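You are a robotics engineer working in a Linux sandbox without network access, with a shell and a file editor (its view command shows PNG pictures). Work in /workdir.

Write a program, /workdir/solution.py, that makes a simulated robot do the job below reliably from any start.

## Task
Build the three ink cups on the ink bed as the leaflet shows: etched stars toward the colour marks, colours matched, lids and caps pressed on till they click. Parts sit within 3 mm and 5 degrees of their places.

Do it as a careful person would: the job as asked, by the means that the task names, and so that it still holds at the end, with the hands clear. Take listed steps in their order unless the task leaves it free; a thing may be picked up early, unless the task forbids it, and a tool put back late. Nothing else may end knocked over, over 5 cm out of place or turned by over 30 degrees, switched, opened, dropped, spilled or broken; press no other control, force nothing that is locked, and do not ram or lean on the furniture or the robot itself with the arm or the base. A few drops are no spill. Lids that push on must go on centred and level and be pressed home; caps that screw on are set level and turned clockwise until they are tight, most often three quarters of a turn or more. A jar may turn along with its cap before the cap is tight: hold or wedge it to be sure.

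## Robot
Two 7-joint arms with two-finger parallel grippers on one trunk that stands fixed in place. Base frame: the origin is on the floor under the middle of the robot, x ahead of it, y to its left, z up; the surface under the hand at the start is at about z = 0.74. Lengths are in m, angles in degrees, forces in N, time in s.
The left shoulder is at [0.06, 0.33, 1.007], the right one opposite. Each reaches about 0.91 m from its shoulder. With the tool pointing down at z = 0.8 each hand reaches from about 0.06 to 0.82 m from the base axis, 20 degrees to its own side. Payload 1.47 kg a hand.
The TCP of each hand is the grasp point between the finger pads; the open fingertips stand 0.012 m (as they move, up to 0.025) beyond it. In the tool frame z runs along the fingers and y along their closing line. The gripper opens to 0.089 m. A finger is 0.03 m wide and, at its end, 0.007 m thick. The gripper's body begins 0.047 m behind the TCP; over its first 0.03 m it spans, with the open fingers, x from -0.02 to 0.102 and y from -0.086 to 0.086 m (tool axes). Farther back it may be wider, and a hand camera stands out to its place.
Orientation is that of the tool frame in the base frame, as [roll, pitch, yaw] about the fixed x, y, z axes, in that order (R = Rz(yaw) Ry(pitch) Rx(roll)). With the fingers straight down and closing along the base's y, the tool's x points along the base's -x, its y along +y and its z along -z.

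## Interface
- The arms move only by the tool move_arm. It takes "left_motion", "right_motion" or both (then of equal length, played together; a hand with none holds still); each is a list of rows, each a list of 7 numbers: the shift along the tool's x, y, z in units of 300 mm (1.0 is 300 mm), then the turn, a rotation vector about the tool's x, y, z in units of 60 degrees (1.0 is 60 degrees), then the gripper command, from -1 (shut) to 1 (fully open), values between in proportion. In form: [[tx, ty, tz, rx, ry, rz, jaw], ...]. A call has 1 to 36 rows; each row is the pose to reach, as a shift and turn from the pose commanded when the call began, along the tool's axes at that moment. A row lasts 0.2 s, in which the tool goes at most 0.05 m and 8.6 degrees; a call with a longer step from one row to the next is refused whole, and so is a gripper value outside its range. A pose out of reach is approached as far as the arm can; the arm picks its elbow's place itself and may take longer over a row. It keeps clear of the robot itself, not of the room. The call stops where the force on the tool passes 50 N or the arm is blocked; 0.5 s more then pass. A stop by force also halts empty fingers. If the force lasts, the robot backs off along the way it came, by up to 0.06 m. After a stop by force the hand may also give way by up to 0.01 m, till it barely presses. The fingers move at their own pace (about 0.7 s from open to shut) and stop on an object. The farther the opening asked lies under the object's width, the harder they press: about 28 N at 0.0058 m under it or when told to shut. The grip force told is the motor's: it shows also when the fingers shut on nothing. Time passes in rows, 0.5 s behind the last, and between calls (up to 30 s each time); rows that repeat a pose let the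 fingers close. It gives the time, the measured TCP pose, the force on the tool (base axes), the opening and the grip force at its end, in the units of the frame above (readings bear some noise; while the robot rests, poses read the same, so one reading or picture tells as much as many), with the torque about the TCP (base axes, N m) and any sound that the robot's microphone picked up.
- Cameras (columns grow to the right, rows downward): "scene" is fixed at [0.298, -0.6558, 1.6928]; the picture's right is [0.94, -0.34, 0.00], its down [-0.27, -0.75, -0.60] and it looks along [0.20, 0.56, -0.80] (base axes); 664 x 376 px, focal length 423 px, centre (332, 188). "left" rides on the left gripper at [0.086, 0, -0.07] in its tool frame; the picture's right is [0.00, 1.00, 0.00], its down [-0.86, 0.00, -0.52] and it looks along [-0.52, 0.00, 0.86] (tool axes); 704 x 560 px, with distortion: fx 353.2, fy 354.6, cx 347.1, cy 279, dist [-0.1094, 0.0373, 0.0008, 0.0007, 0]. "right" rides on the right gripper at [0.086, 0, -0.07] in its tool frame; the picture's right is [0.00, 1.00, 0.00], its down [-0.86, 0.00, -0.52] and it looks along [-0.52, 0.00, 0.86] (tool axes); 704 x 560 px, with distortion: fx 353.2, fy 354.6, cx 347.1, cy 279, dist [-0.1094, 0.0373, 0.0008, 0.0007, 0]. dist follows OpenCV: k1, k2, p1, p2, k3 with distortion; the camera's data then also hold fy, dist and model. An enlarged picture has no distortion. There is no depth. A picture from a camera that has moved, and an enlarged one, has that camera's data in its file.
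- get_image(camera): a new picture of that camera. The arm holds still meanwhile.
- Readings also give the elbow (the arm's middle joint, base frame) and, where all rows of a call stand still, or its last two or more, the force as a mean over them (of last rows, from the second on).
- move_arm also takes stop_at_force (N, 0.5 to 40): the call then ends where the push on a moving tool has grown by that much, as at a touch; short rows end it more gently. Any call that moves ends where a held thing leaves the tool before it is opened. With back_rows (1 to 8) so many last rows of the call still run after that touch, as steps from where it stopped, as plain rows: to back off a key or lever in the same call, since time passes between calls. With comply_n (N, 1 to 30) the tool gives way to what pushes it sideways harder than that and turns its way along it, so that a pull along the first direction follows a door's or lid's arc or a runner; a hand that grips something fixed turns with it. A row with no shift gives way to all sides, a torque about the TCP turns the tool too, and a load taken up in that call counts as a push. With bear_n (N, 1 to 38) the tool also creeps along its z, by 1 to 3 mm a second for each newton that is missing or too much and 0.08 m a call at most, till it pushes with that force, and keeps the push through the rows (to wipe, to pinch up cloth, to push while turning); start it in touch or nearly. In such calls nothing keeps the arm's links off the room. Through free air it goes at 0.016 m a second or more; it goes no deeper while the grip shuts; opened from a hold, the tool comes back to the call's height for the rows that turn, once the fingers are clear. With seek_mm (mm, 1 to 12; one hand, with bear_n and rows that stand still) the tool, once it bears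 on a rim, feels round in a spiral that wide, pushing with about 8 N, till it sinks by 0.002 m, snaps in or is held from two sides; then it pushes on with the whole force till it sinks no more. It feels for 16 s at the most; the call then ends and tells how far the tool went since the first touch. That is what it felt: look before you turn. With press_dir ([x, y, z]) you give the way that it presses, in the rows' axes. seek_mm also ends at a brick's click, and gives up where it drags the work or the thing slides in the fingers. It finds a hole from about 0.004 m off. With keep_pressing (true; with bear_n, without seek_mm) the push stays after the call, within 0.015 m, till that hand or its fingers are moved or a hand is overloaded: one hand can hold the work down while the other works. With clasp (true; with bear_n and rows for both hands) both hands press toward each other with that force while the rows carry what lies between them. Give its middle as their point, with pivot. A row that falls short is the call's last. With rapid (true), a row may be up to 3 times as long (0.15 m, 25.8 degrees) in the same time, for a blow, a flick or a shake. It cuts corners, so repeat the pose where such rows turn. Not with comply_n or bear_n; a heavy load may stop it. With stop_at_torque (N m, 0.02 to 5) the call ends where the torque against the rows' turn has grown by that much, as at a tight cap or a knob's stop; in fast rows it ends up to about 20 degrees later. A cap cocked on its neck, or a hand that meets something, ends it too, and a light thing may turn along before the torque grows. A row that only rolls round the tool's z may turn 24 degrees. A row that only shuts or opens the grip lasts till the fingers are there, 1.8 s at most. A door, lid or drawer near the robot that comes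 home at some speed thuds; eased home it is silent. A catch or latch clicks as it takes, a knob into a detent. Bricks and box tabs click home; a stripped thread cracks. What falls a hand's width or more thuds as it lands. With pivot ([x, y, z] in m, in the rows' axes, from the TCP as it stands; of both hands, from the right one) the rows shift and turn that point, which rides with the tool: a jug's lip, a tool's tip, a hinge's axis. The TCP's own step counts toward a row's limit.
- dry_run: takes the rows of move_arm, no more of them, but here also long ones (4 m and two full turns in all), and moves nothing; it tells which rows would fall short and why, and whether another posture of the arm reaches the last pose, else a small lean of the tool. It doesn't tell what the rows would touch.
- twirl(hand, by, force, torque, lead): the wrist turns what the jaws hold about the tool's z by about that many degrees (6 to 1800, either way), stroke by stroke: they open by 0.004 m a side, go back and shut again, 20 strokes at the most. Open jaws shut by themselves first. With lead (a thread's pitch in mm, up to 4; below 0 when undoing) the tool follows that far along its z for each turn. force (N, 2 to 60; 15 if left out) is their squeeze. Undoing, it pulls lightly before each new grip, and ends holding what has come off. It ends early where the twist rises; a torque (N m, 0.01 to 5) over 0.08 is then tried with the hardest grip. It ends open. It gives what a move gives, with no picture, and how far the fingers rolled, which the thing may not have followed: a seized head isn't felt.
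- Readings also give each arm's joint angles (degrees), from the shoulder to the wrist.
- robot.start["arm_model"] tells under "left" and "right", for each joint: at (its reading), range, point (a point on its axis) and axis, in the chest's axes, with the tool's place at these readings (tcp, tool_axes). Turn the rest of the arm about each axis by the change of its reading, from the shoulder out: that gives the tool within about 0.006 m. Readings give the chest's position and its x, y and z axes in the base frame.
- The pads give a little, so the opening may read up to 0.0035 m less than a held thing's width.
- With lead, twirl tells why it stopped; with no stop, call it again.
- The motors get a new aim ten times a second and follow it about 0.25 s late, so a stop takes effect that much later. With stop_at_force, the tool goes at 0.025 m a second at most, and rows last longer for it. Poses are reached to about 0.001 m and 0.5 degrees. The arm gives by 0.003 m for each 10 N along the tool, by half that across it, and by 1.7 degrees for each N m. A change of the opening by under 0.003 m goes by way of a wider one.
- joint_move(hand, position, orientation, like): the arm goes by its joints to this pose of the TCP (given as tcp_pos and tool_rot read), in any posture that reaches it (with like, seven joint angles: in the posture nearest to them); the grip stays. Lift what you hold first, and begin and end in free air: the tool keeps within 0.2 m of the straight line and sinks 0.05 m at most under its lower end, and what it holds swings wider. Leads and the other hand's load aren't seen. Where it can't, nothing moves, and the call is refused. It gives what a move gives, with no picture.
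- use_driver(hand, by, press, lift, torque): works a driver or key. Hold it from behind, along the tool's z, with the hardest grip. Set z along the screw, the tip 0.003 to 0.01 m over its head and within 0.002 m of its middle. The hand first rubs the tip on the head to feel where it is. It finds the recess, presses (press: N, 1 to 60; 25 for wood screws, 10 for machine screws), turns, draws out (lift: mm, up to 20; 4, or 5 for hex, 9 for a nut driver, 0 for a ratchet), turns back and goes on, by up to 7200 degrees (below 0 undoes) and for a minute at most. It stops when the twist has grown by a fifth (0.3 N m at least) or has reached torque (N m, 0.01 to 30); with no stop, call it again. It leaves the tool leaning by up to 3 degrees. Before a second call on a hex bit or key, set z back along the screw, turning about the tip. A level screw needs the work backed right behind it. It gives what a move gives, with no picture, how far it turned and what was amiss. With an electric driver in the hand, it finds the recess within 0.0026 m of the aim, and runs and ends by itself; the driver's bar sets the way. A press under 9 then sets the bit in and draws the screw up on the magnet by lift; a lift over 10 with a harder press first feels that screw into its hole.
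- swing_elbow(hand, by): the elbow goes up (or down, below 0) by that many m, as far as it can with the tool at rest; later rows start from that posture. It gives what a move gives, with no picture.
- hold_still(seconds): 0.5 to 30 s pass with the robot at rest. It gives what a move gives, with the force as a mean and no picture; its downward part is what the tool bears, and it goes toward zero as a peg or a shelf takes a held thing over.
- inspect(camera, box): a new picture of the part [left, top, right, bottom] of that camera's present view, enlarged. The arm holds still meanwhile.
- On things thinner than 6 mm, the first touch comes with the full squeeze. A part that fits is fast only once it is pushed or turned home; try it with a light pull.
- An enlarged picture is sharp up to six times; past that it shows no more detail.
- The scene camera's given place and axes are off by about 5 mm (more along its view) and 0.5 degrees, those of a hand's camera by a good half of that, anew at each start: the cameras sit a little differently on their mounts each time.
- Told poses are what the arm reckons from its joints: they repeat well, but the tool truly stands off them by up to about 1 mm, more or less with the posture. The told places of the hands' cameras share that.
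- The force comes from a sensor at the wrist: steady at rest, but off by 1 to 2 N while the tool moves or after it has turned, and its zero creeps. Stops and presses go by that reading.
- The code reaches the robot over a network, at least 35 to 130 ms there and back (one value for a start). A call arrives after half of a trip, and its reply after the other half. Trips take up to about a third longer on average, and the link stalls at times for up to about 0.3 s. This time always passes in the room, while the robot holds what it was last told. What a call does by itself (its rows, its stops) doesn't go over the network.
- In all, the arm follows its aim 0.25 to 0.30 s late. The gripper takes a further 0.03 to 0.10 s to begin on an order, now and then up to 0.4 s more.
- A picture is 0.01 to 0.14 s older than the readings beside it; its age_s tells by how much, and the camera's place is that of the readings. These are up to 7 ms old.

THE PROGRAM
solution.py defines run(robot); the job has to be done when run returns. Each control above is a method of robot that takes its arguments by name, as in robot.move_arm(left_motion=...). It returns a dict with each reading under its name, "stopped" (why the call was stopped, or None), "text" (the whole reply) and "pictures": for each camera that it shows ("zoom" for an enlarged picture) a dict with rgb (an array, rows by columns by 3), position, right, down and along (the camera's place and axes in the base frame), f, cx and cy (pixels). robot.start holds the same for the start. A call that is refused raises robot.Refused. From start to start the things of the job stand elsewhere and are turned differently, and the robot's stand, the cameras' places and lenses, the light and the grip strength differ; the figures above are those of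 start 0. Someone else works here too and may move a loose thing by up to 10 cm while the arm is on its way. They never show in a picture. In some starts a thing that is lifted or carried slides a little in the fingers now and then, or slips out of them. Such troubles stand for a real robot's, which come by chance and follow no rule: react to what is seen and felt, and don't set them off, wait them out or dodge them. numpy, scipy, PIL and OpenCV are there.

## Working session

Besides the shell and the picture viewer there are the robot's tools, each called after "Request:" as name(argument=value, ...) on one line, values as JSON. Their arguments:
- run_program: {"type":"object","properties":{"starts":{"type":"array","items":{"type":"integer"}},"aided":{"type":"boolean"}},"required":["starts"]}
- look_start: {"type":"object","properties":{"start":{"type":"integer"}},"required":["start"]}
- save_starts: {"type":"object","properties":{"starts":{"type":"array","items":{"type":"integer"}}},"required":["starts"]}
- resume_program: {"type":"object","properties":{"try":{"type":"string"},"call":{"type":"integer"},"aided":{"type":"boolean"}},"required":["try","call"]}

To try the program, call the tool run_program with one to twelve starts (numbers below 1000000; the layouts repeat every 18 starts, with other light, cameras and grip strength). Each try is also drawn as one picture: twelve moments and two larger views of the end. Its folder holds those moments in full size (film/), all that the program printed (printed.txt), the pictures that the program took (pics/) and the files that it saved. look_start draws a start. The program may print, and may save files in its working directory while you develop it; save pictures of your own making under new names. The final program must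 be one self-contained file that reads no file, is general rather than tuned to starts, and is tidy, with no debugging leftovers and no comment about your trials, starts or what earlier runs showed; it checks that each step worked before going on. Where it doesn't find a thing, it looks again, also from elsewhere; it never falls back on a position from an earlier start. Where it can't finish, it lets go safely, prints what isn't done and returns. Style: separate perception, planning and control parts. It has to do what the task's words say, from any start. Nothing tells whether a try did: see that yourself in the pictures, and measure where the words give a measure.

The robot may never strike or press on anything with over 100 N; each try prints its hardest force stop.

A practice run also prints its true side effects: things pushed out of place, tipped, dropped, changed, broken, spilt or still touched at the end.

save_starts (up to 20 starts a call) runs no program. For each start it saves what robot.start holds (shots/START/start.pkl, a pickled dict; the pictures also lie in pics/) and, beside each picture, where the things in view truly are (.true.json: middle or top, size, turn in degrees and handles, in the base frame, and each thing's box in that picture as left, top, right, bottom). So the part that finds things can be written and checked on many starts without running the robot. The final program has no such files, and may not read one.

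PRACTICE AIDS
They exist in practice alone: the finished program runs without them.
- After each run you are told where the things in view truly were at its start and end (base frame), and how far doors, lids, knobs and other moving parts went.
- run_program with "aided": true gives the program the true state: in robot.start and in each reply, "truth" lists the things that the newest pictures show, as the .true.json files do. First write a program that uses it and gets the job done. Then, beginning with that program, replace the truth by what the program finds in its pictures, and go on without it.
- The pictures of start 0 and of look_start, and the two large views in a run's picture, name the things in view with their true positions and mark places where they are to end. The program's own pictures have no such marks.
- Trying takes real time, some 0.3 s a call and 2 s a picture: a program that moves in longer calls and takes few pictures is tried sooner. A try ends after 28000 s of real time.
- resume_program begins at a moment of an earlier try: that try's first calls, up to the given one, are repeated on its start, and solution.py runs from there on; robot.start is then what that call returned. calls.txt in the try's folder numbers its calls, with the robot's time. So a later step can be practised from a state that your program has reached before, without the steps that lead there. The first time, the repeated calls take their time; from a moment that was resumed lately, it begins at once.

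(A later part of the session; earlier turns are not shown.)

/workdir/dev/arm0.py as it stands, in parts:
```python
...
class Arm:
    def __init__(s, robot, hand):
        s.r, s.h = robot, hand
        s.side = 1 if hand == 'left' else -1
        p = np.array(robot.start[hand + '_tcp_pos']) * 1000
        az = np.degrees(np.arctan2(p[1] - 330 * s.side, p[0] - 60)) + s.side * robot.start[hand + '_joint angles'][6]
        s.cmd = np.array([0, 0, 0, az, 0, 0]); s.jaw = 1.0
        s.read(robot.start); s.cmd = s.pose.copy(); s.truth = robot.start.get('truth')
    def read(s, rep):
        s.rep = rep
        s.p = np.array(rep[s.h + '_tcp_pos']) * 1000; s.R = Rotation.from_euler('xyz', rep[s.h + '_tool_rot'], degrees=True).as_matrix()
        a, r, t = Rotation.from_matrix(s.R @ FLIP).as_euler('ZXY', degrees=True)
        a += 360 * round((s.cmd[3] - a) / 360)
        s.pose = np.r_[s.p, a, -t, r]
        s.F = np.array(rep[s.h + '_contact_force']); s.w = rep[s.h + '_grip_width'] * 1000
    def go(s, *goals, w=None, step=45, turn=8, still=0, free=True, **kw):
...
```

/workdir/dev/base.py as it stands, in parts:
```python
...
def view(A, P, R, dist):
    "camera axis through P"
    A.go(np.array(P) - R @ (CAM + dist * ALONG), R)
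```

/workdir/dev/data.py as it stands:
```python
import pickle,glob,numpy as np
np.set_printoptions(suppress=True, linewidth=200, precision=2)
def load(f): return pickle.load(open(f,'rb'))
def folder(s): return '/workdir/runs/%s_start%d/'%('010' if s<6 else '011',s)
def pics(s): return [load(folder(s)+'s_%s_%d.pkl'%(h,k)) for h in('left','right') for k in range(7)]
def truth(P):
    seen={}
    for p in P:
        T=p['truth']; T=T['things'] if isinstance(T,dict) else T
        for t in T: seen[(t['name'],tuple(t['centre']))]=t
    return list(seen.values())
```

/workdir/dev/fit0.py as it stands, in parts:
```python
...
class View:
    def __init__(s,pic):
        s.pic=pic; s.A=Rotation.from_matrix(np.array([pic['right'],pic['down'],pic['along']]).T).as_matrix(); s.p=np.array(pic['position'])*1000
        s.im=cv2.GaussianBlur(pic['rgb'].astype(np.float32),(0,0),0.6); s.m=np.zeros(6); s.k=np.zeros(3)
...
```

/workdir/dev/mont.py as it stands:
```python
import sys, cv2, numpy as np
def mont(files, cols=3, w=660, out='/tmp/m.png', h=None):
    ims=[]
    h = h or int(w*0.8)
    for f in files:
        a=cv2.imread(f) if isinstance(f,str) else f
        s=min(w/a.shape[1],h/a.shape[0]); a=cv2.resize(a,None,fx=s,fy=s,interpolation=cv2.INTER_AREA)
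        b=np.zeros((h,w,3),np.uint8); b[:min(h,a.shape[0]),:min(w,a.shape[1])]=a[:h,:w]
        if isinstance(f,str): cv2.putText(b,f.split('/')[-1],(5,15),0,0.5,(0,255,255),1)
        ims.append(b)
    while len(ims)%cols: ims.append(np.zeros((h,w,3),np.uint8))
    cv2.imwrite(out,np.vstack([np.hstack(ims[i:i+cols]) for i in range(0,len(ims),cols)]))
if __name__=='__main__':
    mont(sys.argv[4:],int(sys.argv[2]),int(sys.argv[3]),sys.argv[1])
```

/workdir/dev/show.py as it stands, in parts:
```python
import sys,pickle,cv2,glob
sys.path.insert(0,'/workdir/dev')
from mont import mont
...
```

View /tmp/m.png

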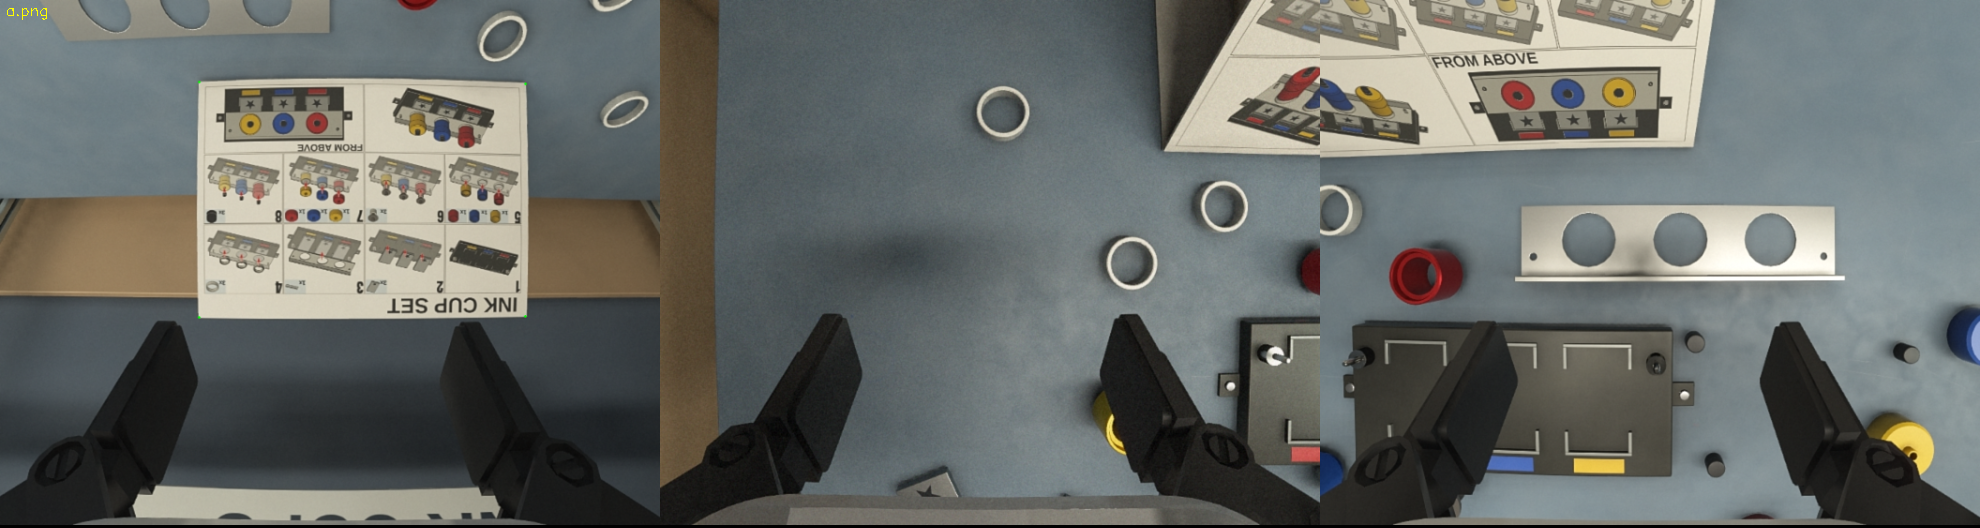

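```bash
mkdir -p /workdir/src && cd /workdir/src && cat > a_models.py <<'E'
"""Builds the three ink cups on the ink bed, in the order of the leaflet.

The file has four parts: models of the things and of the hand, perception,
planning and control. Lengths are in mm and angles in degrees throughout.
A thing's pose is a 4 x 4 matrix. A hand's pose is a "stance":
[x, y, z, azimuth, lean, roll], where the azimuth is the side on which the
hand's camera stands and a positive lean tips the fingers toward that side.
"""
from dataclasses import dataclass, field
from functools import lru_cache
from itertools import product

import cv2
import numpy as np
from scipy.spatial.transform import Rotation

# ============================================================================
# Geometry
# ============================================================================

UP = np.array([0.0, 0.0, 1.0])


def pose_of(place=(0, 0, 0), axes=np.eye(3)):
    pose = np.eye(4)
    pose[:3, :3], pose[:3, 3] = axes, place
    return pose


def turned(vector):
    """The rotation matrix of a rotation vector."""
    return Rotation.from_rotvec(vector, degrees=True).as_matrix()


def upright(x, y, z, yaw=0.0):
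    return pose_of((x, y, z), turned(yaw * UP))


def inverse(pose):
    return pose_of(-pose[:3, 3] @ pose[:3, :3], pose[:3, :3].T)


def carried(pose, points):
    return np.asarray(points, float) @ pose[:3, :3].T + pose[:3, 3]


def nudge(twist, frame):
    """The motion by a shift and a turn that are given in a frame's axes."""
    return frame @ pose_of(twist[:3], turned(twist[3:])) @ inverse(frame)


def bearing(vector):
    return float(np.degrees(np.arctan2(vector[1], vector[0])))


def yaw_of(pose):
    return bearing(pose[:3, 0])


def slant_of(pose):
    return float(np.degrees(np.arccos(np.clip(pose[2, 2], -1, 1))))


def wrapped(angle):
    return (angle + 180) % 360 - 180


def gap(a, b):
    """The level distance between two poses."""
    return float(np.linalg.norm(a[:2, 3] - b[:2, 3]))


def attitude(azimuth, lean=0.0, roll=0.0):
    turn = Rotation.from_euler('ZXY', [azimuth, roll, -lean], degrees=True)
    return turn.as_matrix() * [1, -1, -1]


def tool_pose(stance):
    return pose_of(stance[:3], attitude(*stance[3:]))


def stance_of(pose, near_azimuth):
    turn = Rotation.from_matrix(pose[:3, :3] * [1, -1, -1])
    azimuth, roll, pitch = turn.as_euler('ZXY', degrees=True)
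    return np.r_[pose[:3, 3], near_azimuth + wrapped(azimuth - near_azimuth), -pitch, roll]


def shifted(stance, shift):
    return stance + np.r_[shift, 0, 0, 0]


# ============================================================================
# Models of the things and of the hand
# ============================================================================

def outside_by(excess):
    """Signed distance from how far points exceed each of a solid's bounds."""
    return np.linalg.norm(np.maximum(excess, 0), axis=-1) + np.minimum(excess.max(-1), 0)


class Block:
    def __init__(self, x, y, z):
        self.low, self.high = np.array([x, y, z], float).T

    def distance(self, points):
        return outside_by(np.maximum(self.low - points, points - self.high))

    def corners(self):
        return np.array(list(product(*zip(self.low, self.high))))


class Tube:
    def __init__(self, inner, outer, z, at=(0, 0)):
        self.inner, self.outer, self.z, self.at = inner or -outer, outer, z, at

    def distance(self, points):
        r = np.hypot(points[..., 0] - self.at[0], points[..., 1] - self.at[1])
        z = points[..., 2]
        return outside_by(np.stack([np.maximum(self.inner - r, r - self.outer),
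                                    np.maximum(self.z[0] - z, z - self.z[1])], -1))

    def corners(self):
        return np.vstack([circle(self.outer, z, self.at, 16)[:, :3] for z in self.z])


class Tent:
    """A card that stands folded like a roof, with its front foot along y."""

    def __init__(self, width, length, rise):
        self.half, self.sin, self.cos = width / 2, np.sin(np.radians(rise)), np.cos(np.radians(rise))
        self.ridge, self.height = length * self.cos, length * self.sin

    def distance(self, points):
        x, y, z = np.moveaxis(points, -1, 0)
        slope = z * self.cos + (np.abs(x - self.ridge) - self.ridge) * self.sin
        return np.maximum.reduce([slope, np.abs(y) - self.half, z - self.height])

    def corners(self):
        section = (0, 0), (self.ridge, self.height), (2 * self.ridge, 0)
        return np.array([(x, y, z) for x, z in section for y in (-self.half, self.half)])


def circle(radius, z, at=(0, 0), count=None):
    """Samples of a level circle, as rows of a point and its tangent."""
    angle = np.linspace(0, 2 * np.pi, count or max(12, int(radius * 1.8)), endpoint=False)
    cos, sin, zero = np.cos(angle), np.sin(angle), 0 * angle
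    return np.c_[at[0] + radius * cos, at[1] + radius * sin, zero + z, -sin, cos, zero]


def line(start, end, spacing=4.0):
    start, end = np.array(start, float), np.array(end, float)
    length = np.linalg.norm(end - start)
    count = max(1, int(length / spacing))
    share = (np.arange(count)[:, None] + 0.5) / count
    return np.c_[start + (end - start) * share, np.tile((end - start) / length, (count, 1))]


def polygon(corners, z, spacing=4.0):
    return np.vstack([line((*a, z), (*b, z), spacing)
                      for a, b in zip(corners, np.roll(corners, -1, 0))])


def rectangle(x, y, z, spacing=4.0):
    return polygon([(x[0], y[0]), (x[1], y[0]), (x[1], y[1]), (x[0], y[1])], z, spacing)


@dataclass(eq=False)
class Shape:
    """What a kind of thing looks like; its origin is under its middle."""
    name: str
    solids: list
    outline: np.ndarray        # level edges that stand out from above
    details: np.ndarray        # its other edges
    skin: np.ndarray           # points that show its colour
    walls: tuple = ()          # round walls as (radius, from z, to z)
    is_round: bool = True

    def __post_init__(self):
        self.edges = np.vstack([self.outline, self.details])
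        self.corners = np.vstack([solid.corners() for solid in self.solids])
        self.height = self.corners[:, 2].max()
        self.radius = np.linalg.norm(self.corners[:, :2], axis=1).max()
        self.level = float(np.median(self.outline[:, 2]))

    def distance(self, points):
        return np.minimum.reduce([solid.distance(points) for solid in self.solids])

    def edges_from(self, eye):
        """The edges, with the round walls' flanks as seen from a point."""
        flanks = []
        for (radius, low, high), side in product(self.walls, (-1, 1)):
            if np.hypot(*eye[:2]) > radius + 8:
                angle = np.arctan2(eye[1], eye[0]) + side * np.arccos(radius / np.hypot(*eye[:2]))
                foot = radius * np.cos(angle), radius * np.sin(angle)
                flanks.append(line((*foot, low), (*foot, high), 3.0))
        return np.vstack([self.edges] + flanks)


def turned_shape(name, solids, outline, details, skin, walls):
    def circles(rims):
        return np.vstack([circle(*rim) for rim in rims])
    return Shape(name, solids, circles(outline), circles(details), circles(skin)[:, :3], walls)


PITCH = 88.0
STATIONS = (PITCH, 0.0, -PITCH)
BED_HEIGHT = 16.0
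CUP_X = 20.0
PINS = ((36.0, 142.0), (36.0, -142.0))
RIB_X, RIB_WIDTH = 33.6, 4.8
STAR_X = -33.5


def mark_points(station):
    return np.array([(x, station + y, 0) for x in (-69, -66, -63) for y in range(-18, 19, 6)], float)


def bed_shape():
    outline = [rectangle((-77.4, 65.4), (-157.3, 157.3), -0.6, 9.0)]
    solids = [Block((-77.4, 65.4), (-157.3, 157.3), (-BED_HEIGHT, -0.3)),
              Block((-18, 6), (-180, 180), (-BED_HEIGHT, -8))]
    for pin in PINS:
        solids += [Tube(0, 9, (0, 11), pin), Tube(0, 3, (0, 25), pin)]
    fences = []
    for y in STATIONS:
        outline.append(rectangle((-73.1, -59.0), (y - 24, y + 24), 0.0))
        for end in (-1, 1):
            solids.append(Block(sorted((end * 31, end * 53.3)), (y - 31.3, y + 31.3), (-1, 3.5)))
            fences += [line((end * x, y - 27, 4.1), (end * x, y + 27, 4.1), 6.0) for x in (50.8, 53.3)]
            fences += [line((end * 32, y + side, 4.1), (end * 49, y + side, 4.1))
                       for side in (-31.3, -28.7, 28.7, 31.3)]
    skin = np.vstack([mark_points(y) for y in STATIONS])
    return Shape('bed', solids, np.vstack(outline), np.vstack(fences), skin, is_round=False)


def plate_shape():
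    angle = np.radians(np.arange(10) * 36)
    reach = np.where(np.arange(10) % 2, 5.6, 14.0)
    star = polygon(np.c_[STAR_X + reach * np.cos(angle), reach * np.sin(angle)], 10, 2.5)
    size = (-50, 50), (-28, 28)
    skin = np.array([(x, y, 10) for x in range(-12, 45, 8) for y in range(-20, 21, 10)], float)
    return Shape('plate', [Block(*size, (0, 10))], rectangle(*size, 10),
                 np.vstack([star, rectangle(*size, 0, 8.0)]), skin, is_round=False)


def frame_shape():
    rib = RIB_X - RIB_WIDTH / 2, RIB_X + RIB_WIDTH / 2
    outline = [circle(25.7, 2, (-2.7, y)) for y in STATIONS] + [rectangle((-36, 36), (-154, 154), 2, 8.0)]
    details = [circle(3.6, 2, (13.3, y)) for _, y in PINS] + [rectangle(rib, (-154, 154), 20, 8.0)]
    solids = [Block((-36, 36), (-154, 154), (0, 2)), Block(rib, (-154, 154), (0, 20))]
    skin = np.array([(x, y, 2) for x in range(-24, 25, 8) for y in (-125, -44, 44, 125)], float)
    return Shape('frame', solids, np.vstack(outline), np.vstack(details), skin, is_round=False)


def leaflet_shape():
    tent = Tent(421, 300, 60)

    def on_card(y, along):
        return along * tent.cos, y, 1.5 + along * tent.sin
    foot = line(on_card(-tent.half, 0), on_card(tent.half, 0), 6.0)
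    sides = [line(on_card(y, 0), on_card(y, 200)) for y in (-tent.half, tent.half)]
    skin = np.array([on_card(y, 2.5) for y in range(-200, 201, 10)])
    return Shape('leaflet', [tent], foot, np.vstack(sides), skin, is_round=False)


BED, PLATE, FRAME, LEAFLET = bed_shape(), plate_shape(), frame_shape(), leaflet_shape()
RING = turned_shape(
    'ring', [Tube(20.8, 24.9, (0, 12)), Tube(21.6, 24.0, (0, 13))],
    outline=[(24.9, 12.2), (20.8, 12.2)], details=[(24.9, 0.5), (20.8, 0.5)],
    skin=[(22.8, 13)], walls=[(24.9, 1, 12)])
BARREL = turned_shape(
    'barrel', [Tube(16.85, 20.4, (0, 7)), Tube(16.85, 24.9, (6.5, 37)),
               Tube(21.2, 24.9, (7, 42)), Tube(21.6, 23.9, (7, 43))],
    outline=[(24.9, 42), (21.4, 43)], details=[(16.85, 37), (16.85, 0), (24.9, 7)],
    skin=[(22.8, 43), (19, 37)], walls=[(24.9, 8, 41)])
CORE = turned_shape(
    'core', [Tube(0, 13, (0, 15)), Tube(0, 7, (0, 36)), Tube(0, 20.45, (35, 38)), Tube(0, 6, (36, 54))],
    outline=[(20.45, 38)], details=[(20.45, 35), (6, 53.5), (13, 14.5), (13, 0.5)],
    skin=[(11, 38), (16, 38)], walls=[(13, 1, 14), (6, 39, 53), (7, 16, 34)])
LID = turned_shape(
    'lid', [Tube(0, 28.4, (0, 20.6)), Tube(0, 25.9, (0, 23.1)), Tube(3.9, 6, (20, 30))],
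    outline=[(28.4, 20.6)], details=[(28.4, 0.3), (25.9, 23.1), (3.9, 30), (6, 29.6)],
    skin=[(13, 23.1), (21, 23.1)], walls=[(28.4, 1, 20)])
CAP = turned_shape(
    'cap', [Tube(0, 9, (0, 13.5)), Tube(0, 7.7, (0, 15))],
    outline=[(9, 13.5, (0, 0), 28)], details=[(9, 0.3, (0, 0), 28)],
    skin=[(3, 15), (6, 15)], walls=[(9, 1, 13)])

STOCK = {PLATE: 3, FRAME: 1, RING: 3, BARREL: 3, CORE: 3, LID: 3, CAP: 3, LEAFLET: 1}
COLOURED = (BARREL, LID)


@dataclass(eq=False)
class Thing:
    shape: Shape
    pose: np.ndarray
    colour: str = None
    score: float = 1.0
    built: bool = False

    def distance(self, points):
        return self.shape.distance(carried(inverse(self.pose), points))

    def __str__(self):
        return f'{self.colour} {self.shape.name}' if self.shape in COLOURED else self.shape.name


FULL_OPENING = 88.8
FINGER_HALF_WIDTH = 15.0
CAMERA_PLACE = np.array([86.0, 0.0, -70.0])
CAMERA_ALONG = np.array([-0.517, 0.0, 0.856])


def fingertip(opening):
    """How far the fingertips stand beyond the TCP; they swing on 55 mm links."""
    return np.sqrt(55 ** 2 - ((opening - 18) / 2) ** 2) - 30


def finger_pieces(opening):
    """Corners of the convex pieces of both fingers, in the tool's frame."""
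    pad, tip = opening / 2, fingertip(opening)
    elbow_y, elbow_z = np.interp(opening, (0, 22, 58, 89), (53, 63, 77, 87)), -38 - opening ** 2 / 290
    sections = [
        (FINGER_HALF_WIDTH, [(pad, tip), (pad + 7, tip), (pad + 7, tip - 8), (pad, tip - 8)]),
        (FINGER_HALF_WIDTH, [(pad, tip - 7.5), (pad + 14, tip - 7.5), (pad + 14, tip - 42), (pad, tip - 42)]),
        (12, [(pad, tip - 36), (pad + 24, tip - 36), (pad + 26, tip - 56), (pad, tip - 56)]),
        (9, [(pad + 20, tip - 42), (elbow_y, elbow_z), (elbow_y, elbow_z - 12), (12, -62), (pad, tip - 50)])]
    return [np.array([(x, side * y, z) for x in (-half, half) for y, z in section])
            for half, section in sections for side in (-1, 1)]


PALM = Block((-23, 23), (-52, 52), (-62, -45))
HAND_BODY = [Block((-23, 23), (-52, 52), (-95, -45)), Block((-38, 38), (-52, 52), (-250, -95)),
             Block((-58, -33), (-20, 20), (-120, -75)), Block((74, 112), (-16, 16), (-100, -60)),
             Block((30, 80), (-8, 8), (-140, -100))]
E
cat > b_perception.py <<'E'


# ============================================================================
# Perception
# ============================================================================

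@lru_cache(maxsize=4)
def undistortion(lens, size, margin):
    f, fy, cx, cy, *dist = lens
    real = np.array([[f, 0, cx], [0, fy, cy], [0, 0, 1]])
    ideal = np.array([[f, 0, cx + margin], [0, f, cy + margin], [0, 0, 1]])
    return cv2.initUndistortRectifyMap(real, np.array(dist), None, ideal,
                                       (size[1] + 2 * margin, size[0] + 2 * margin), cv2.CV_32FC1)


def camera_pose(picture):
    axes = np.array([picture['right'], picture['down'], picture['along']], float).T
    return pose_of(1000 * np.array(picture['position']), Rotation.from_matrix(axes).as_matrix())


def edge_field(image):
    """Edge directions as doubled angles, with lengths near 1 at clear edges."""
    dx, dy = cv2.Sobel(image, -1, 1, 0, scale=1 / 8), cv2.Sobel(image, -1, 0, 1, scale=1 / 8)
    total = np.ones((1, 3), np.float32)
    xx, yy, xy = (cv2.transform(term, total) for term in (dx * dx, dy * dy, dx * dy))
    weight = xx + yy + (2.0 + 0.008 * cv2.transform(image, total)) ** 2
    return np.dstack([(xx - yy) / weight, 2 * xy / weight])


def doubled(normals):
    return np.c_[normals[:, 0] ** 2 - normals[:, 1] ** 2, 2 * normals[:, 0] * normals[:, 1]]


def sampled(image, pixels, interpolation=cv2.INTER_LINEAR):
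    pixels = pixels.astype(np.float32)
    return cv2.remap(image, pixels[..., 0], pixels[..., 1], interpolation)


class Eye:
    """What is known about one hand's camera."""

    def __init__(self, mount):
        self.mount = mount              # its told pose in the tool's frame
        self.correction = np.eye(4)     # its true pose in the told one's frame
        self.tint = np.zeros(2)         # the chroma that the table has in it


class Sight:
    """One picture of a hand's camera, freed of distortion and of the fingers."""

    def __init__(self, picture, eye, opening):
        self.eye, self.told = eye, camera_pose(picture)
        self.tool = self.told @ inverse(eye.mount)
        self.f, self.centre = picture['f'], np.array([picture['cx'], picture['cy']]) - 0.5
        image = np.asarray(picture['rgb'], np.float32)
        self.clear = np.ones(image.shape[:2], np.uint8)
        if picture.get('dist') is not None:
            margin = 24
            maps = undistortion((self.f, picture['fy'], *self.centre, *picture['dist']), image.shape[:2], margin)
            image = cv2.remap(image, *maps, cv2.INTER_CUBIC)
            self.clear = cv2.remap(self.clear, *maps, cv2.INTER_NEAREST)
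            self.centre = self.centre + margin
        self.image = cv2.GaussianBlur(image, (0, 0), 0.7)
        for piece in finger_pieces(opening) + [PALM.corners()]:
            cv2.fillConvexPoly(self.clear, self.hull(carried(self.tool, piece)), 0)
        self.clear = cv2.erode(self.clear, np.ones((9, 9), np.uint8), borderValue=0)
        self.field = edge_field(self.image) * self.clear[..., None]

    @property
    def camera(self):
        return self.told @ self.eye.correction

    def project(self, points):
        """The points' pixels, and how many mm a pixel spans at each."""
        local = carried(inverse(self.camera), points)
        depth = np.maximum(local[..., 2:], 1.0)
        return self.centre + self.f * local[..., :2] / depth, depth[..., 0] / self.f

    def hull(self, points):
        return cv2.convexHull(np.clip(self.project(points)[0], -2e4, 2e4).astype(np.int32))

    def shows(self, points, others=()):
        """Which points lie in the picture, hidden neither by the hand nor by these things."""
        seen = sampled(self.clear, self.project(points)[0][None], cv2.INTER_NEAREST)[0] > 0
        rays = self.camera[:3, 3] - points
        rays /= np.linalg.norm(rays, axis=1, keepdims=True)
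        steps = np.r_[0.8, 1.6, 2.5, np.arange(3.5, 16, 1.5), np.arange(17, 130, 3.0)]
        for other in others:
            middle = carried(other.pose, other.shape.height / 2 * UP)
            size = np.hypot(other.shape.radius, other.shape.height / 2)
            near = seen & (np.linalg.norm(np.cross(middle - points, rays), axis=1) < size)
            if near.any():
                way = points[near, None] + rays[near, None] * steps[:, None]
                seen[near] = other.distance(way).min(1) > -0.15
        return seen

    def chroma(self, points):
        """Median chroma, against the table's, and brightness at the points."""
        rgb = np.median(sampled(self.image, self.project(points)[0][None])[0], 0)
        return chroma_of(rgb) - self.eye.tint, rgb.mean()

    def from_above(self, z, corner, size, cell):
        """The picture laid on a level plane: columns run along x, rows along y."""
        plane = np.array([[cell, 0, corner[0]], [0, cell, corner[1]], [0, 0, z], [0, 0, 1]])
        lens = np.array([[self.f, 0, self.centre[0]], [0, self.f, self.centre[1]], [0, 0, 1]])
        warp = lens @ inverse(self.camera)[:3] @ plane
        image = cv2.warpPerspective(self.image, warp, size, flags=cv2.INTER_LINEAR | cv2.WARP_INVERSE_MAP)
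        clear = cv2.warpPerspective(self.clear, warp, size, flags=cv2.INTER_NEAREST | cv2.WARP_INVERSE_MAP)
        ahead = warp[2, 0] * np.arange(size[0]) + warp[2, 1] * np.arange(size[1])[:, None] + warp[2, 2] > 20
        return image, clear * ahead


def chroma_of(rgb):
    red, green, blue = np.log(np.asarray(rgb) + 8.0)
    return np.array([red - green, blue - green])


HUES = {'red': (1.0, -0.03), 'yellow': (0.3, -0.95), 'blue': (-0.48, 0.88)}


def colour_name(chroma):
    name = max(HUES, key=lambda hue: chroma @ HUES[hue])
    return name if chroma @ HUES[name] > (0.2 if name == 'blue' else 0.45) else None


class Trace:
    """The edges of a thing that one picture should show."""

    def __init__(self, sight, thing, others=()):
        self.sight = sight
        edges = thing.shape.edges_from(carried(inverse(thing.pose), sight.camera[:3, 3]))
        hiding = [other for other in others if other is not thing] + [thing]
        self.edges = edges[sight.shows(carried(thing.pose, edges[:, :3]), hiding)]

    def lay(self, pose):
        """The edges' points, pixels, normals in the picture and mm per pixel."""
        points = carried(pose, self.edges[:, :3])
        pixels, scale = self.sight.project(points)
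        along = self.sight.project(points + 0.1 * self.edges[:, 3:] @ pose[:3, :3].T)[0] - pixels
        along /= np.linalg.norm(along, axis=1, keepdims=True) + 1e-9
        return points, pixels, along[:, ::-1] * [-1, 1], scale

    def overlap(self, pose, shifts):
        """For each shift of the thing, how well the picture's edges lie on its own."""
        points, _, normals, _ = self.lay(pose)
        found = sampled(self.sight.field, self.sight.project(points + shifts[:, None])[0])
        return np.einsum('snk,nk->s', found, doubled(normals))

    def match(self, pose, reach):
        """For each edge point the nearest clear edge: its offset in mm, and its strength."""
        points, pixels, normals, scale = self.lay(pose)
        spread = np.maximum(reach / scale, 0.9)[:, None]
        offsets = np.arange(-np.ceil(2 * spread.max()) - 1, np.ceil(2 * spread.max()) + 1.1, 0.5)
        across = pixels[:, None] + normals[:, None] * offsets[:, None]
        along = (normals[:, ::-1] * [1, -1])[:, None]
        profile = sum(sampled(self.sight.image, across + k * along, cv2.INTER_CUBIC) for k in (-1.5, 0, 1.5)) / 3
        slope = np.linalg.norm(profile[:, 2:] - profile[:, :-2], axis=2)
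        before, peak, after = slope[:, :-2], slope[:, 1:-1], slope[:, 2:]
        offsets = offsets[2:-2] + 0.25 * (before - after) / np.minimum(before - 2 * peak + after, -1e-6)
        aligned = np.einsum('nsk,nk->ns', sampled(self.sight.field, across[:, 2:-2]), doubled(normals))
        strength = np.maximum(aligned, 0) * ((peak >= before) & (peak > after))
        best = np.arange(len(points)), (strength * np.sqrt(peak) * np.exp(-0.5 * (offsets / spread) ** 2)).argmax(1)
        offset = np.where(strength[best] > 0, offsets[best], 0)
        return points, normals, offset * scale, strength[best] / (1 + (offset / spread[:, 0]) ** 4)

    def evidence(self, pose, frame, reach):
        """Normal equations for the twist, in a frame, that lays the edges on the picture's."""
        points, normals, offset, weight = self.match(pose, reach)
        camera = self.sight.camera
        local = carried(inverse(camera), points)
        pull = np.c_[normals, -(normals * local[:, :2]).sum(1) / local[:, 2]] @ camera[:3, :3].T @ frame[:3, :3]
        rows = np.c_[pull, np.radians(np.cross(carried(inverse(frame), points), pull))]
        return rows.T @ (rows * weight[:, None]), rows.T @ (offset * weight), weight.sum()


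def traces_of(thing, sights, others=()):
    traces = [Trace(sight, thing, others) for sight in sights]
    return [trace for trace in traces if len(trace.edges) >= 0.2 * len(thing.shape.edges)]


def slide(thing, traces, shifts, turns=(np.eye(4),)):
    """Moves a thing by that one of the turns and shifts which suits the pictures best."""
    scores = np.array([sum(trace.overlap(turn @ thing.pose, shifts) for trace in traces) for turn in turns])
    turn, shift = np.unravel_index(scores.argmax(), scores.shape)
    thing.pose = pose_of(shifts[shift]) @ turns[turn] @ thing.pose


def refine(thing, traces, frame, freedom, reaches=(1.5, 1.0, 0.6, 0.4, 0.4)):
    """Fits a thing's pose to the pictures; freedom is its spread of shift and turn in the frame."""
    start, twist, stiffness = thing.pose, np.zeros(6), np.diag(1 / np.square(freedom))
    for reach in reaches:
        weights, pull, support = map(sum, zip(*(trace.evidence(thing.pose, frame, reach) for trace in traces)))
        twist = twist + np.linalg.solve(weights + stiffness, pull - stiffness @ twist)
        thing.pose = nudge(twist, frame) @ start
    thing.score = support / sum(len(trace.edges) for trace in traces)


def grid(span, step, first=(1, 0, 0), second=(0, 1, 0)):
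    steps = np.arange(-int(span / step), int(span / step) + 1) * step
    return np.array([a * np.asarray(first) + b * np.asarray(second) for a in steps for b in steps])


def locate(thing, sights, others=(), span=5.0, swing=4.0):
    """Fits an upright thing near its present pose; tells whether it was in view at all."""
    traces = traces_of(thing, sights, others)
    if not traces:
        return False
    frame = pose_of(thing.pose[:3, 3])
    yaws = [0] if thing.shape.is_round else np.linspace(-swing, swing, 2 * int(swing * thing.shape.radius / 120) + 3)
    slide(thing, traces, grid(span, max(1.0, span / 10)), [nudge(np.r_[0, 0, 0, 0, 0, yaw], frame) for yaw in yaws])
    refine(thing, traces, frame, (10, 10, 0.01, 0.001, 0.001, 0.001 if thing.shape.is_round else 10))
    return True


def skin_tone(thing, sights, points=None):
    """A thing's chroma and its brightness against the picture's, or None where it is not in view."""
    points = carried(thing.pose, thing.shape.skin if points is None else points)
    tones = []
    for sight in sights:
        seen = sight.shows(points)
        if seen.mean() > 0.4:
            chroma, brightness = sight.chroma(points[seen])
            tones.append(np.r_[chroma, brightness / sight.eye.brightness])
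    return np.median(tones, 0) if tones else None


def looks_right(thing, sights):
    """Whether a thing's colour suits its kind; notes that colour."""
    tone = skin_tone(thing, sights)
    if tone is None or thing.shape is BED:
        return tone is not None
    thing.colour = colour_name(tone[:2])
    if (thing.colour is not None) != (thing.shape in COLOURED):
        return False
    return tone[2] < 0.85 if thing.shape is CAP else thing.shape in COLOURED or tone[0] - tone[1] > 0.08


def edge_map(sights, z, corner, size, cell):
    """The pictures' mean edge field on a level plane."""
    total, count = np.zeros((size[1], size[0], 2), np.float32), np.zeros(size[::-1], np.float32)
    for sight in sights:
        low = np.clip((sight.camera[:2, 3] - 420 - corner) / cell, 0, size).astype(int)
        high = np.clip((sight.camera[:2, 3] + 420 - corner) / cell, 0, size).astype(int)
        if (high - low).min() > 8:
            image, clear = sight.from_above(z, corner + low * cell, tuple(high - low), cell)
            window = np.s_[low[1]:high[1], low[0]:high[0]]
            total[window] += edge_field(image) * clear[..., None]
            count[window] += clear
    return total / np.maximum(count, 1)[..., None]


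def guesses(shape, sights, z, count):
    """Poses at which the shape's outline, standing at the height z, may show."""
    places = np.array([sight.camera[:2, 3] for sight in sights])
    corner, shrink = places.min(0) - 420, 1 if shape.is_round else 2 if shape is PLATE else 3
    size, cell = tuple(((places.max(0) + 420 - corner) / 1.25 // shrink * shrink).astype(int)), 1.25 * shrink
    edges = cv2.resize(edge_map(sights, z + shape.level, corner, size, 1.25), None,
                       fx=1 / shrink, fy=1 / shrink, interpolation=cv2.INTER_AREA)
    layers, half = cv2.split(edges), int(shape.radius / cell) + 2
    yaws = [0] if shape.is_round else np.arange(-90, 90, 7.5 if shape is PLATE else 2.5)
    best, best_yaw = np.full(edges.shape[:2], -1, np.float32), np.zeros(edges.shape[:2])
    for yaw in yaws:
        points, tangents = (part @ turned(yaw * UP).T for part in np.split(shape.outline, 2, 1))
        column, row = np.rint(points[:, :2] / cell + half).astype(int).T
        kernel = np.zeros((2 * half + 1, 2 * half + 1, 2), np.float32)
        np.add.at(kernel, (row, column), -doubled(tangents) / len(points))
        score = sum(cv2.filter2D(layer, -1, kernel[..., k], borderType=cv2.BORDER_CONSTANT)
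                    for k, layer in enumerate(layers))
        best_yaw[score > best] = yaw
        best = np.maximum(best, score)
    poses = []
    while len(poses) < count and best.max() > 0.2:
        row, column = np.unravel_index(best.argmax(), best.shape)
        x, y = corner + np.array([column, row]) * cell + (cell - 1.25) / 2
        poses.append(upright(x, y, z, best_yaw[row, column]))
        cv2.circle(best, (int(column), int(row)), int(min(shape.radius, 30) / cell), 0, -1)
    return poses


def candidates(shape, sights, z, count, others=()):
    """Things of one shape that the pictures show, the clearest first."""
    found = []
    for pose in guesses(shape, sights, z, count):
        ways = [pose] if shape.is_round or shape is LEAFLET else [pose, pose @ upright(0, 0, 0, 180)]
        span = 3.0 if shape.is_round else 20.0 if shape is LEAFLET else 8.0
        things = [Thing(shape, way) for way in ways]
        things = [thing for thing in things if locate(thing, sights, others, span)]
        if things:
            thing = max(things, key=lambda option: option.score)
            if looks_right(thing, sights):
                found.append(thing)
    return sorted(found, key=lambda thing: -thing.score)
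E
cat > ../dev/lib.py <<'E'
import sys,glob; sys.path.insert(0,'/workdir/dev')
for _f in sorted(glob.glob('/workdir/src/[a-y]_*.py')): exec(compile(open(_f).read(),_f,'exec'),globals())
from data import *
from mont import mont
import time
def eye_of(p):
    h=p['hand']; r=p['rep']; T=pose_of(np.array(r[h+'_tcp_pos'])*1000,Rotation.from_euler('xyz',r[h+'_tool_rot'],degrees=True).as_matrix())
    return Eye(inverse(T)@camera_pose(p))
def sights_of(P,eyes=None):
    eyes={} if eyes is None else eyes; S=[]
    for p in P:
        h=p['hand']
        if h not in eyes: eyes[h]=eye_of(p)
        S.append(Sight(p,eyes[h],p['rep'][h+'_grip_width']*1000))
    return S,eyes
def tint(S):
    for e in {s.eye for s in S}:
        rgb=np.median(np.vstack([s.image[::8,::8][s.clear[::8,::8]>0] for s in S if s.eye is e]),0); e.tint=chroma_of(rgb); e.brightness=rgb.mean()
def draw(s,things,scale=1,others=(),mask=True,crop=None):
    im=cv2.resize(np.clip(s.image,0,255).astype(np.uint8)[:,:,::-1],None,fx=scale,fy=scale,interpolation=cv2.INTER_CUBIC)
    if mask: cv2.drawContours(im,cv2.findContours(cv2.resize(s.clear,None,fx=scale,fy=scale,interpolation=0),cv2.RETR_LIST,cv2.CHAIN_APPROX_SIMPLE)[0],-1,(255,0,255),1)
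    U=[]
    for t in things:
        tr=Trace(s,t,others)
        if not len(tr.edges): continue
        u=(tr.lay(t.pose)[1]+0.5)*scale-0.5; w=tr.match(t.pose,0.4)[3]; U.append(u)
        for a,b in zip(u,w): cv2.circle(im,tuple(int(x*16) for x in a),14,(0,255,0) if b>0.3 else (0,0,255),-1,cv2.LINE_AA,4)
        if crop is None: cv2.putText(im,'%s %.2f'%(t,t.score),tuple(int(x) for x in u.min(0)),0,0.45,(0,255,255),1)
    if crop is not None and U:
        U=np.vstack(U); a=np.maximum(U.min(0)-crop,0).astype(int); b=(U.max(0)+crop).astype(int); im=im[a[1]:b[1],a[0]:b[0]].copy()
        cv2.putText(im,'%.2f'%things[0].score,(2,14),0,0.5,(0,255,255),1)
    return im
E
cd /workdir; cat > dev/t1.py <<'E'
from lib import *
s=int(sys.argv[1]); P=pics(s); t0=time.time(); S,eyes=sights_of(P); tint(S); print('load',time.time()-t0,[(e.tint,e.brightness) for e in eyes.values()])
all=[]
for sh,z,n in [(BED,756,3)]+[(k,740,v+4) for k,v in STOCK.items()]:
    t0=time.time(); C=candidates(sh,S,z,n); print(sh.name,'%.1f s'%(time.time()-t0),[(c.colour,c.pose[:2,3].round().tolist(),round(yaw_of(c.pose)),round(c.score,2)) for c in C]); all+=C[:STOCK.get(sh,1)]
mont([draw(S[i],all) for i in (1,2,3,4,8,9,10,12)],3,660,'/tmp/m.png')
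E
cd dev; python3 t1.py 1
```

```text
load 0.3665015697479248 [(array([-0.05,  0.02], dtype=float32), np.float32(97.66461)), (array([-0.12,  0.05], dtype=float32), np.float32(113.22015))]
bed 3.3 s [(None, [700.0, 3.0], -1, np.float64(0.42)), (None, [699.0, -85.0], 0, np.float64(0.26)), (None, [1027.0, -61.0], 1, np.float64(0.25))]
plate 1.6 s [(None, [554.0, 34.0], 15, np.float64(0.55)), (None, [417.0, 174.0], -36, np.float64(0.45)), (None, [827.0, 487.0], 69, np.float64(0.37)), (None, [750.0, -829.0], 89, np.float64(0.29)), (None, [728.0, -851.0], -1, np.float64(0.27)), (None, [649.0, -107.0], -90, np.float64(0.23))]
frame 3.4 s [(None, [832.0, -74.0], 163, np.float64(0.32)), (None, [857.0, 11.0], 162, np.float64(0.25)), (None, [806.0, -158.0], 162, np.float64(0.25))]
ring 0.5 s [(None, [686.0, 487.0], 0, np.float64(0.52)), (None, [738.0, 231.0], 0, np.float64(0.42)), (None, [538.0, 429.0], 0, np.float64(0.4))]
barrel 0.5 s [('yellow', [851.0, 179.0], 0, np.float64(0.38)), ('blue', [743.0, 308.0], 0, np.float64(0.36)), ('red', [831.0, 285.0], 0, np.float64(0.33)), ('yellow', [688.0, -505.0], 0, np.float64(0.2))]
core 0.5 s [(None, [560.0, -62.0], 0, np.float64(0.44)), (None, [685.0, -413.0], 0, np.float64(0.39)), (None, [471.0, -176.0], 0, np.float64(0.35))]
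lid 0.5 s [('blue', [676.0, -288.0], 0, np.float64(0.43)), ('red', [524.0, -264.0], 0, np.float64(0.43)), ('yellow', [689.0, -506.0], 0, np.float64(0.37)), ('blue', [744.0, 314.0], 0, np.float64(0.26)), ('red', [834.0, 290.0], 0, np.float64(0.23))]
cap 0.4 s [(None, [717.0, -211.0], 0, np.float64(0.46)), (None, [755.0, -528.0], 0, np.float64(0.45)), (None, [663.0, -213.0], 0, np.float64(0.41)), (None, [1025.0, -90.0], 0, np.float64(0.3)), (None, [345.0, -782.0], 0, np.float64(0.23)), (None, [267.0, -529.0], 0, np.float64(0.18)), (None, [245.0, -391.0], 0, np.float64(0.17))]
leaflet 1.9 s [(None, [821.0, -698.0], -90, np.float64(0.54)), (None, [770.0, -698.0], -90, np.float64(0.51)), (None, [791.0, -698.0], -90, np.float64(0.51)), (None, [679.0, -698.0], -90, np.float64(0.5)), (None, [712.0, -698.0], -90, np.float64(0.45))]
```

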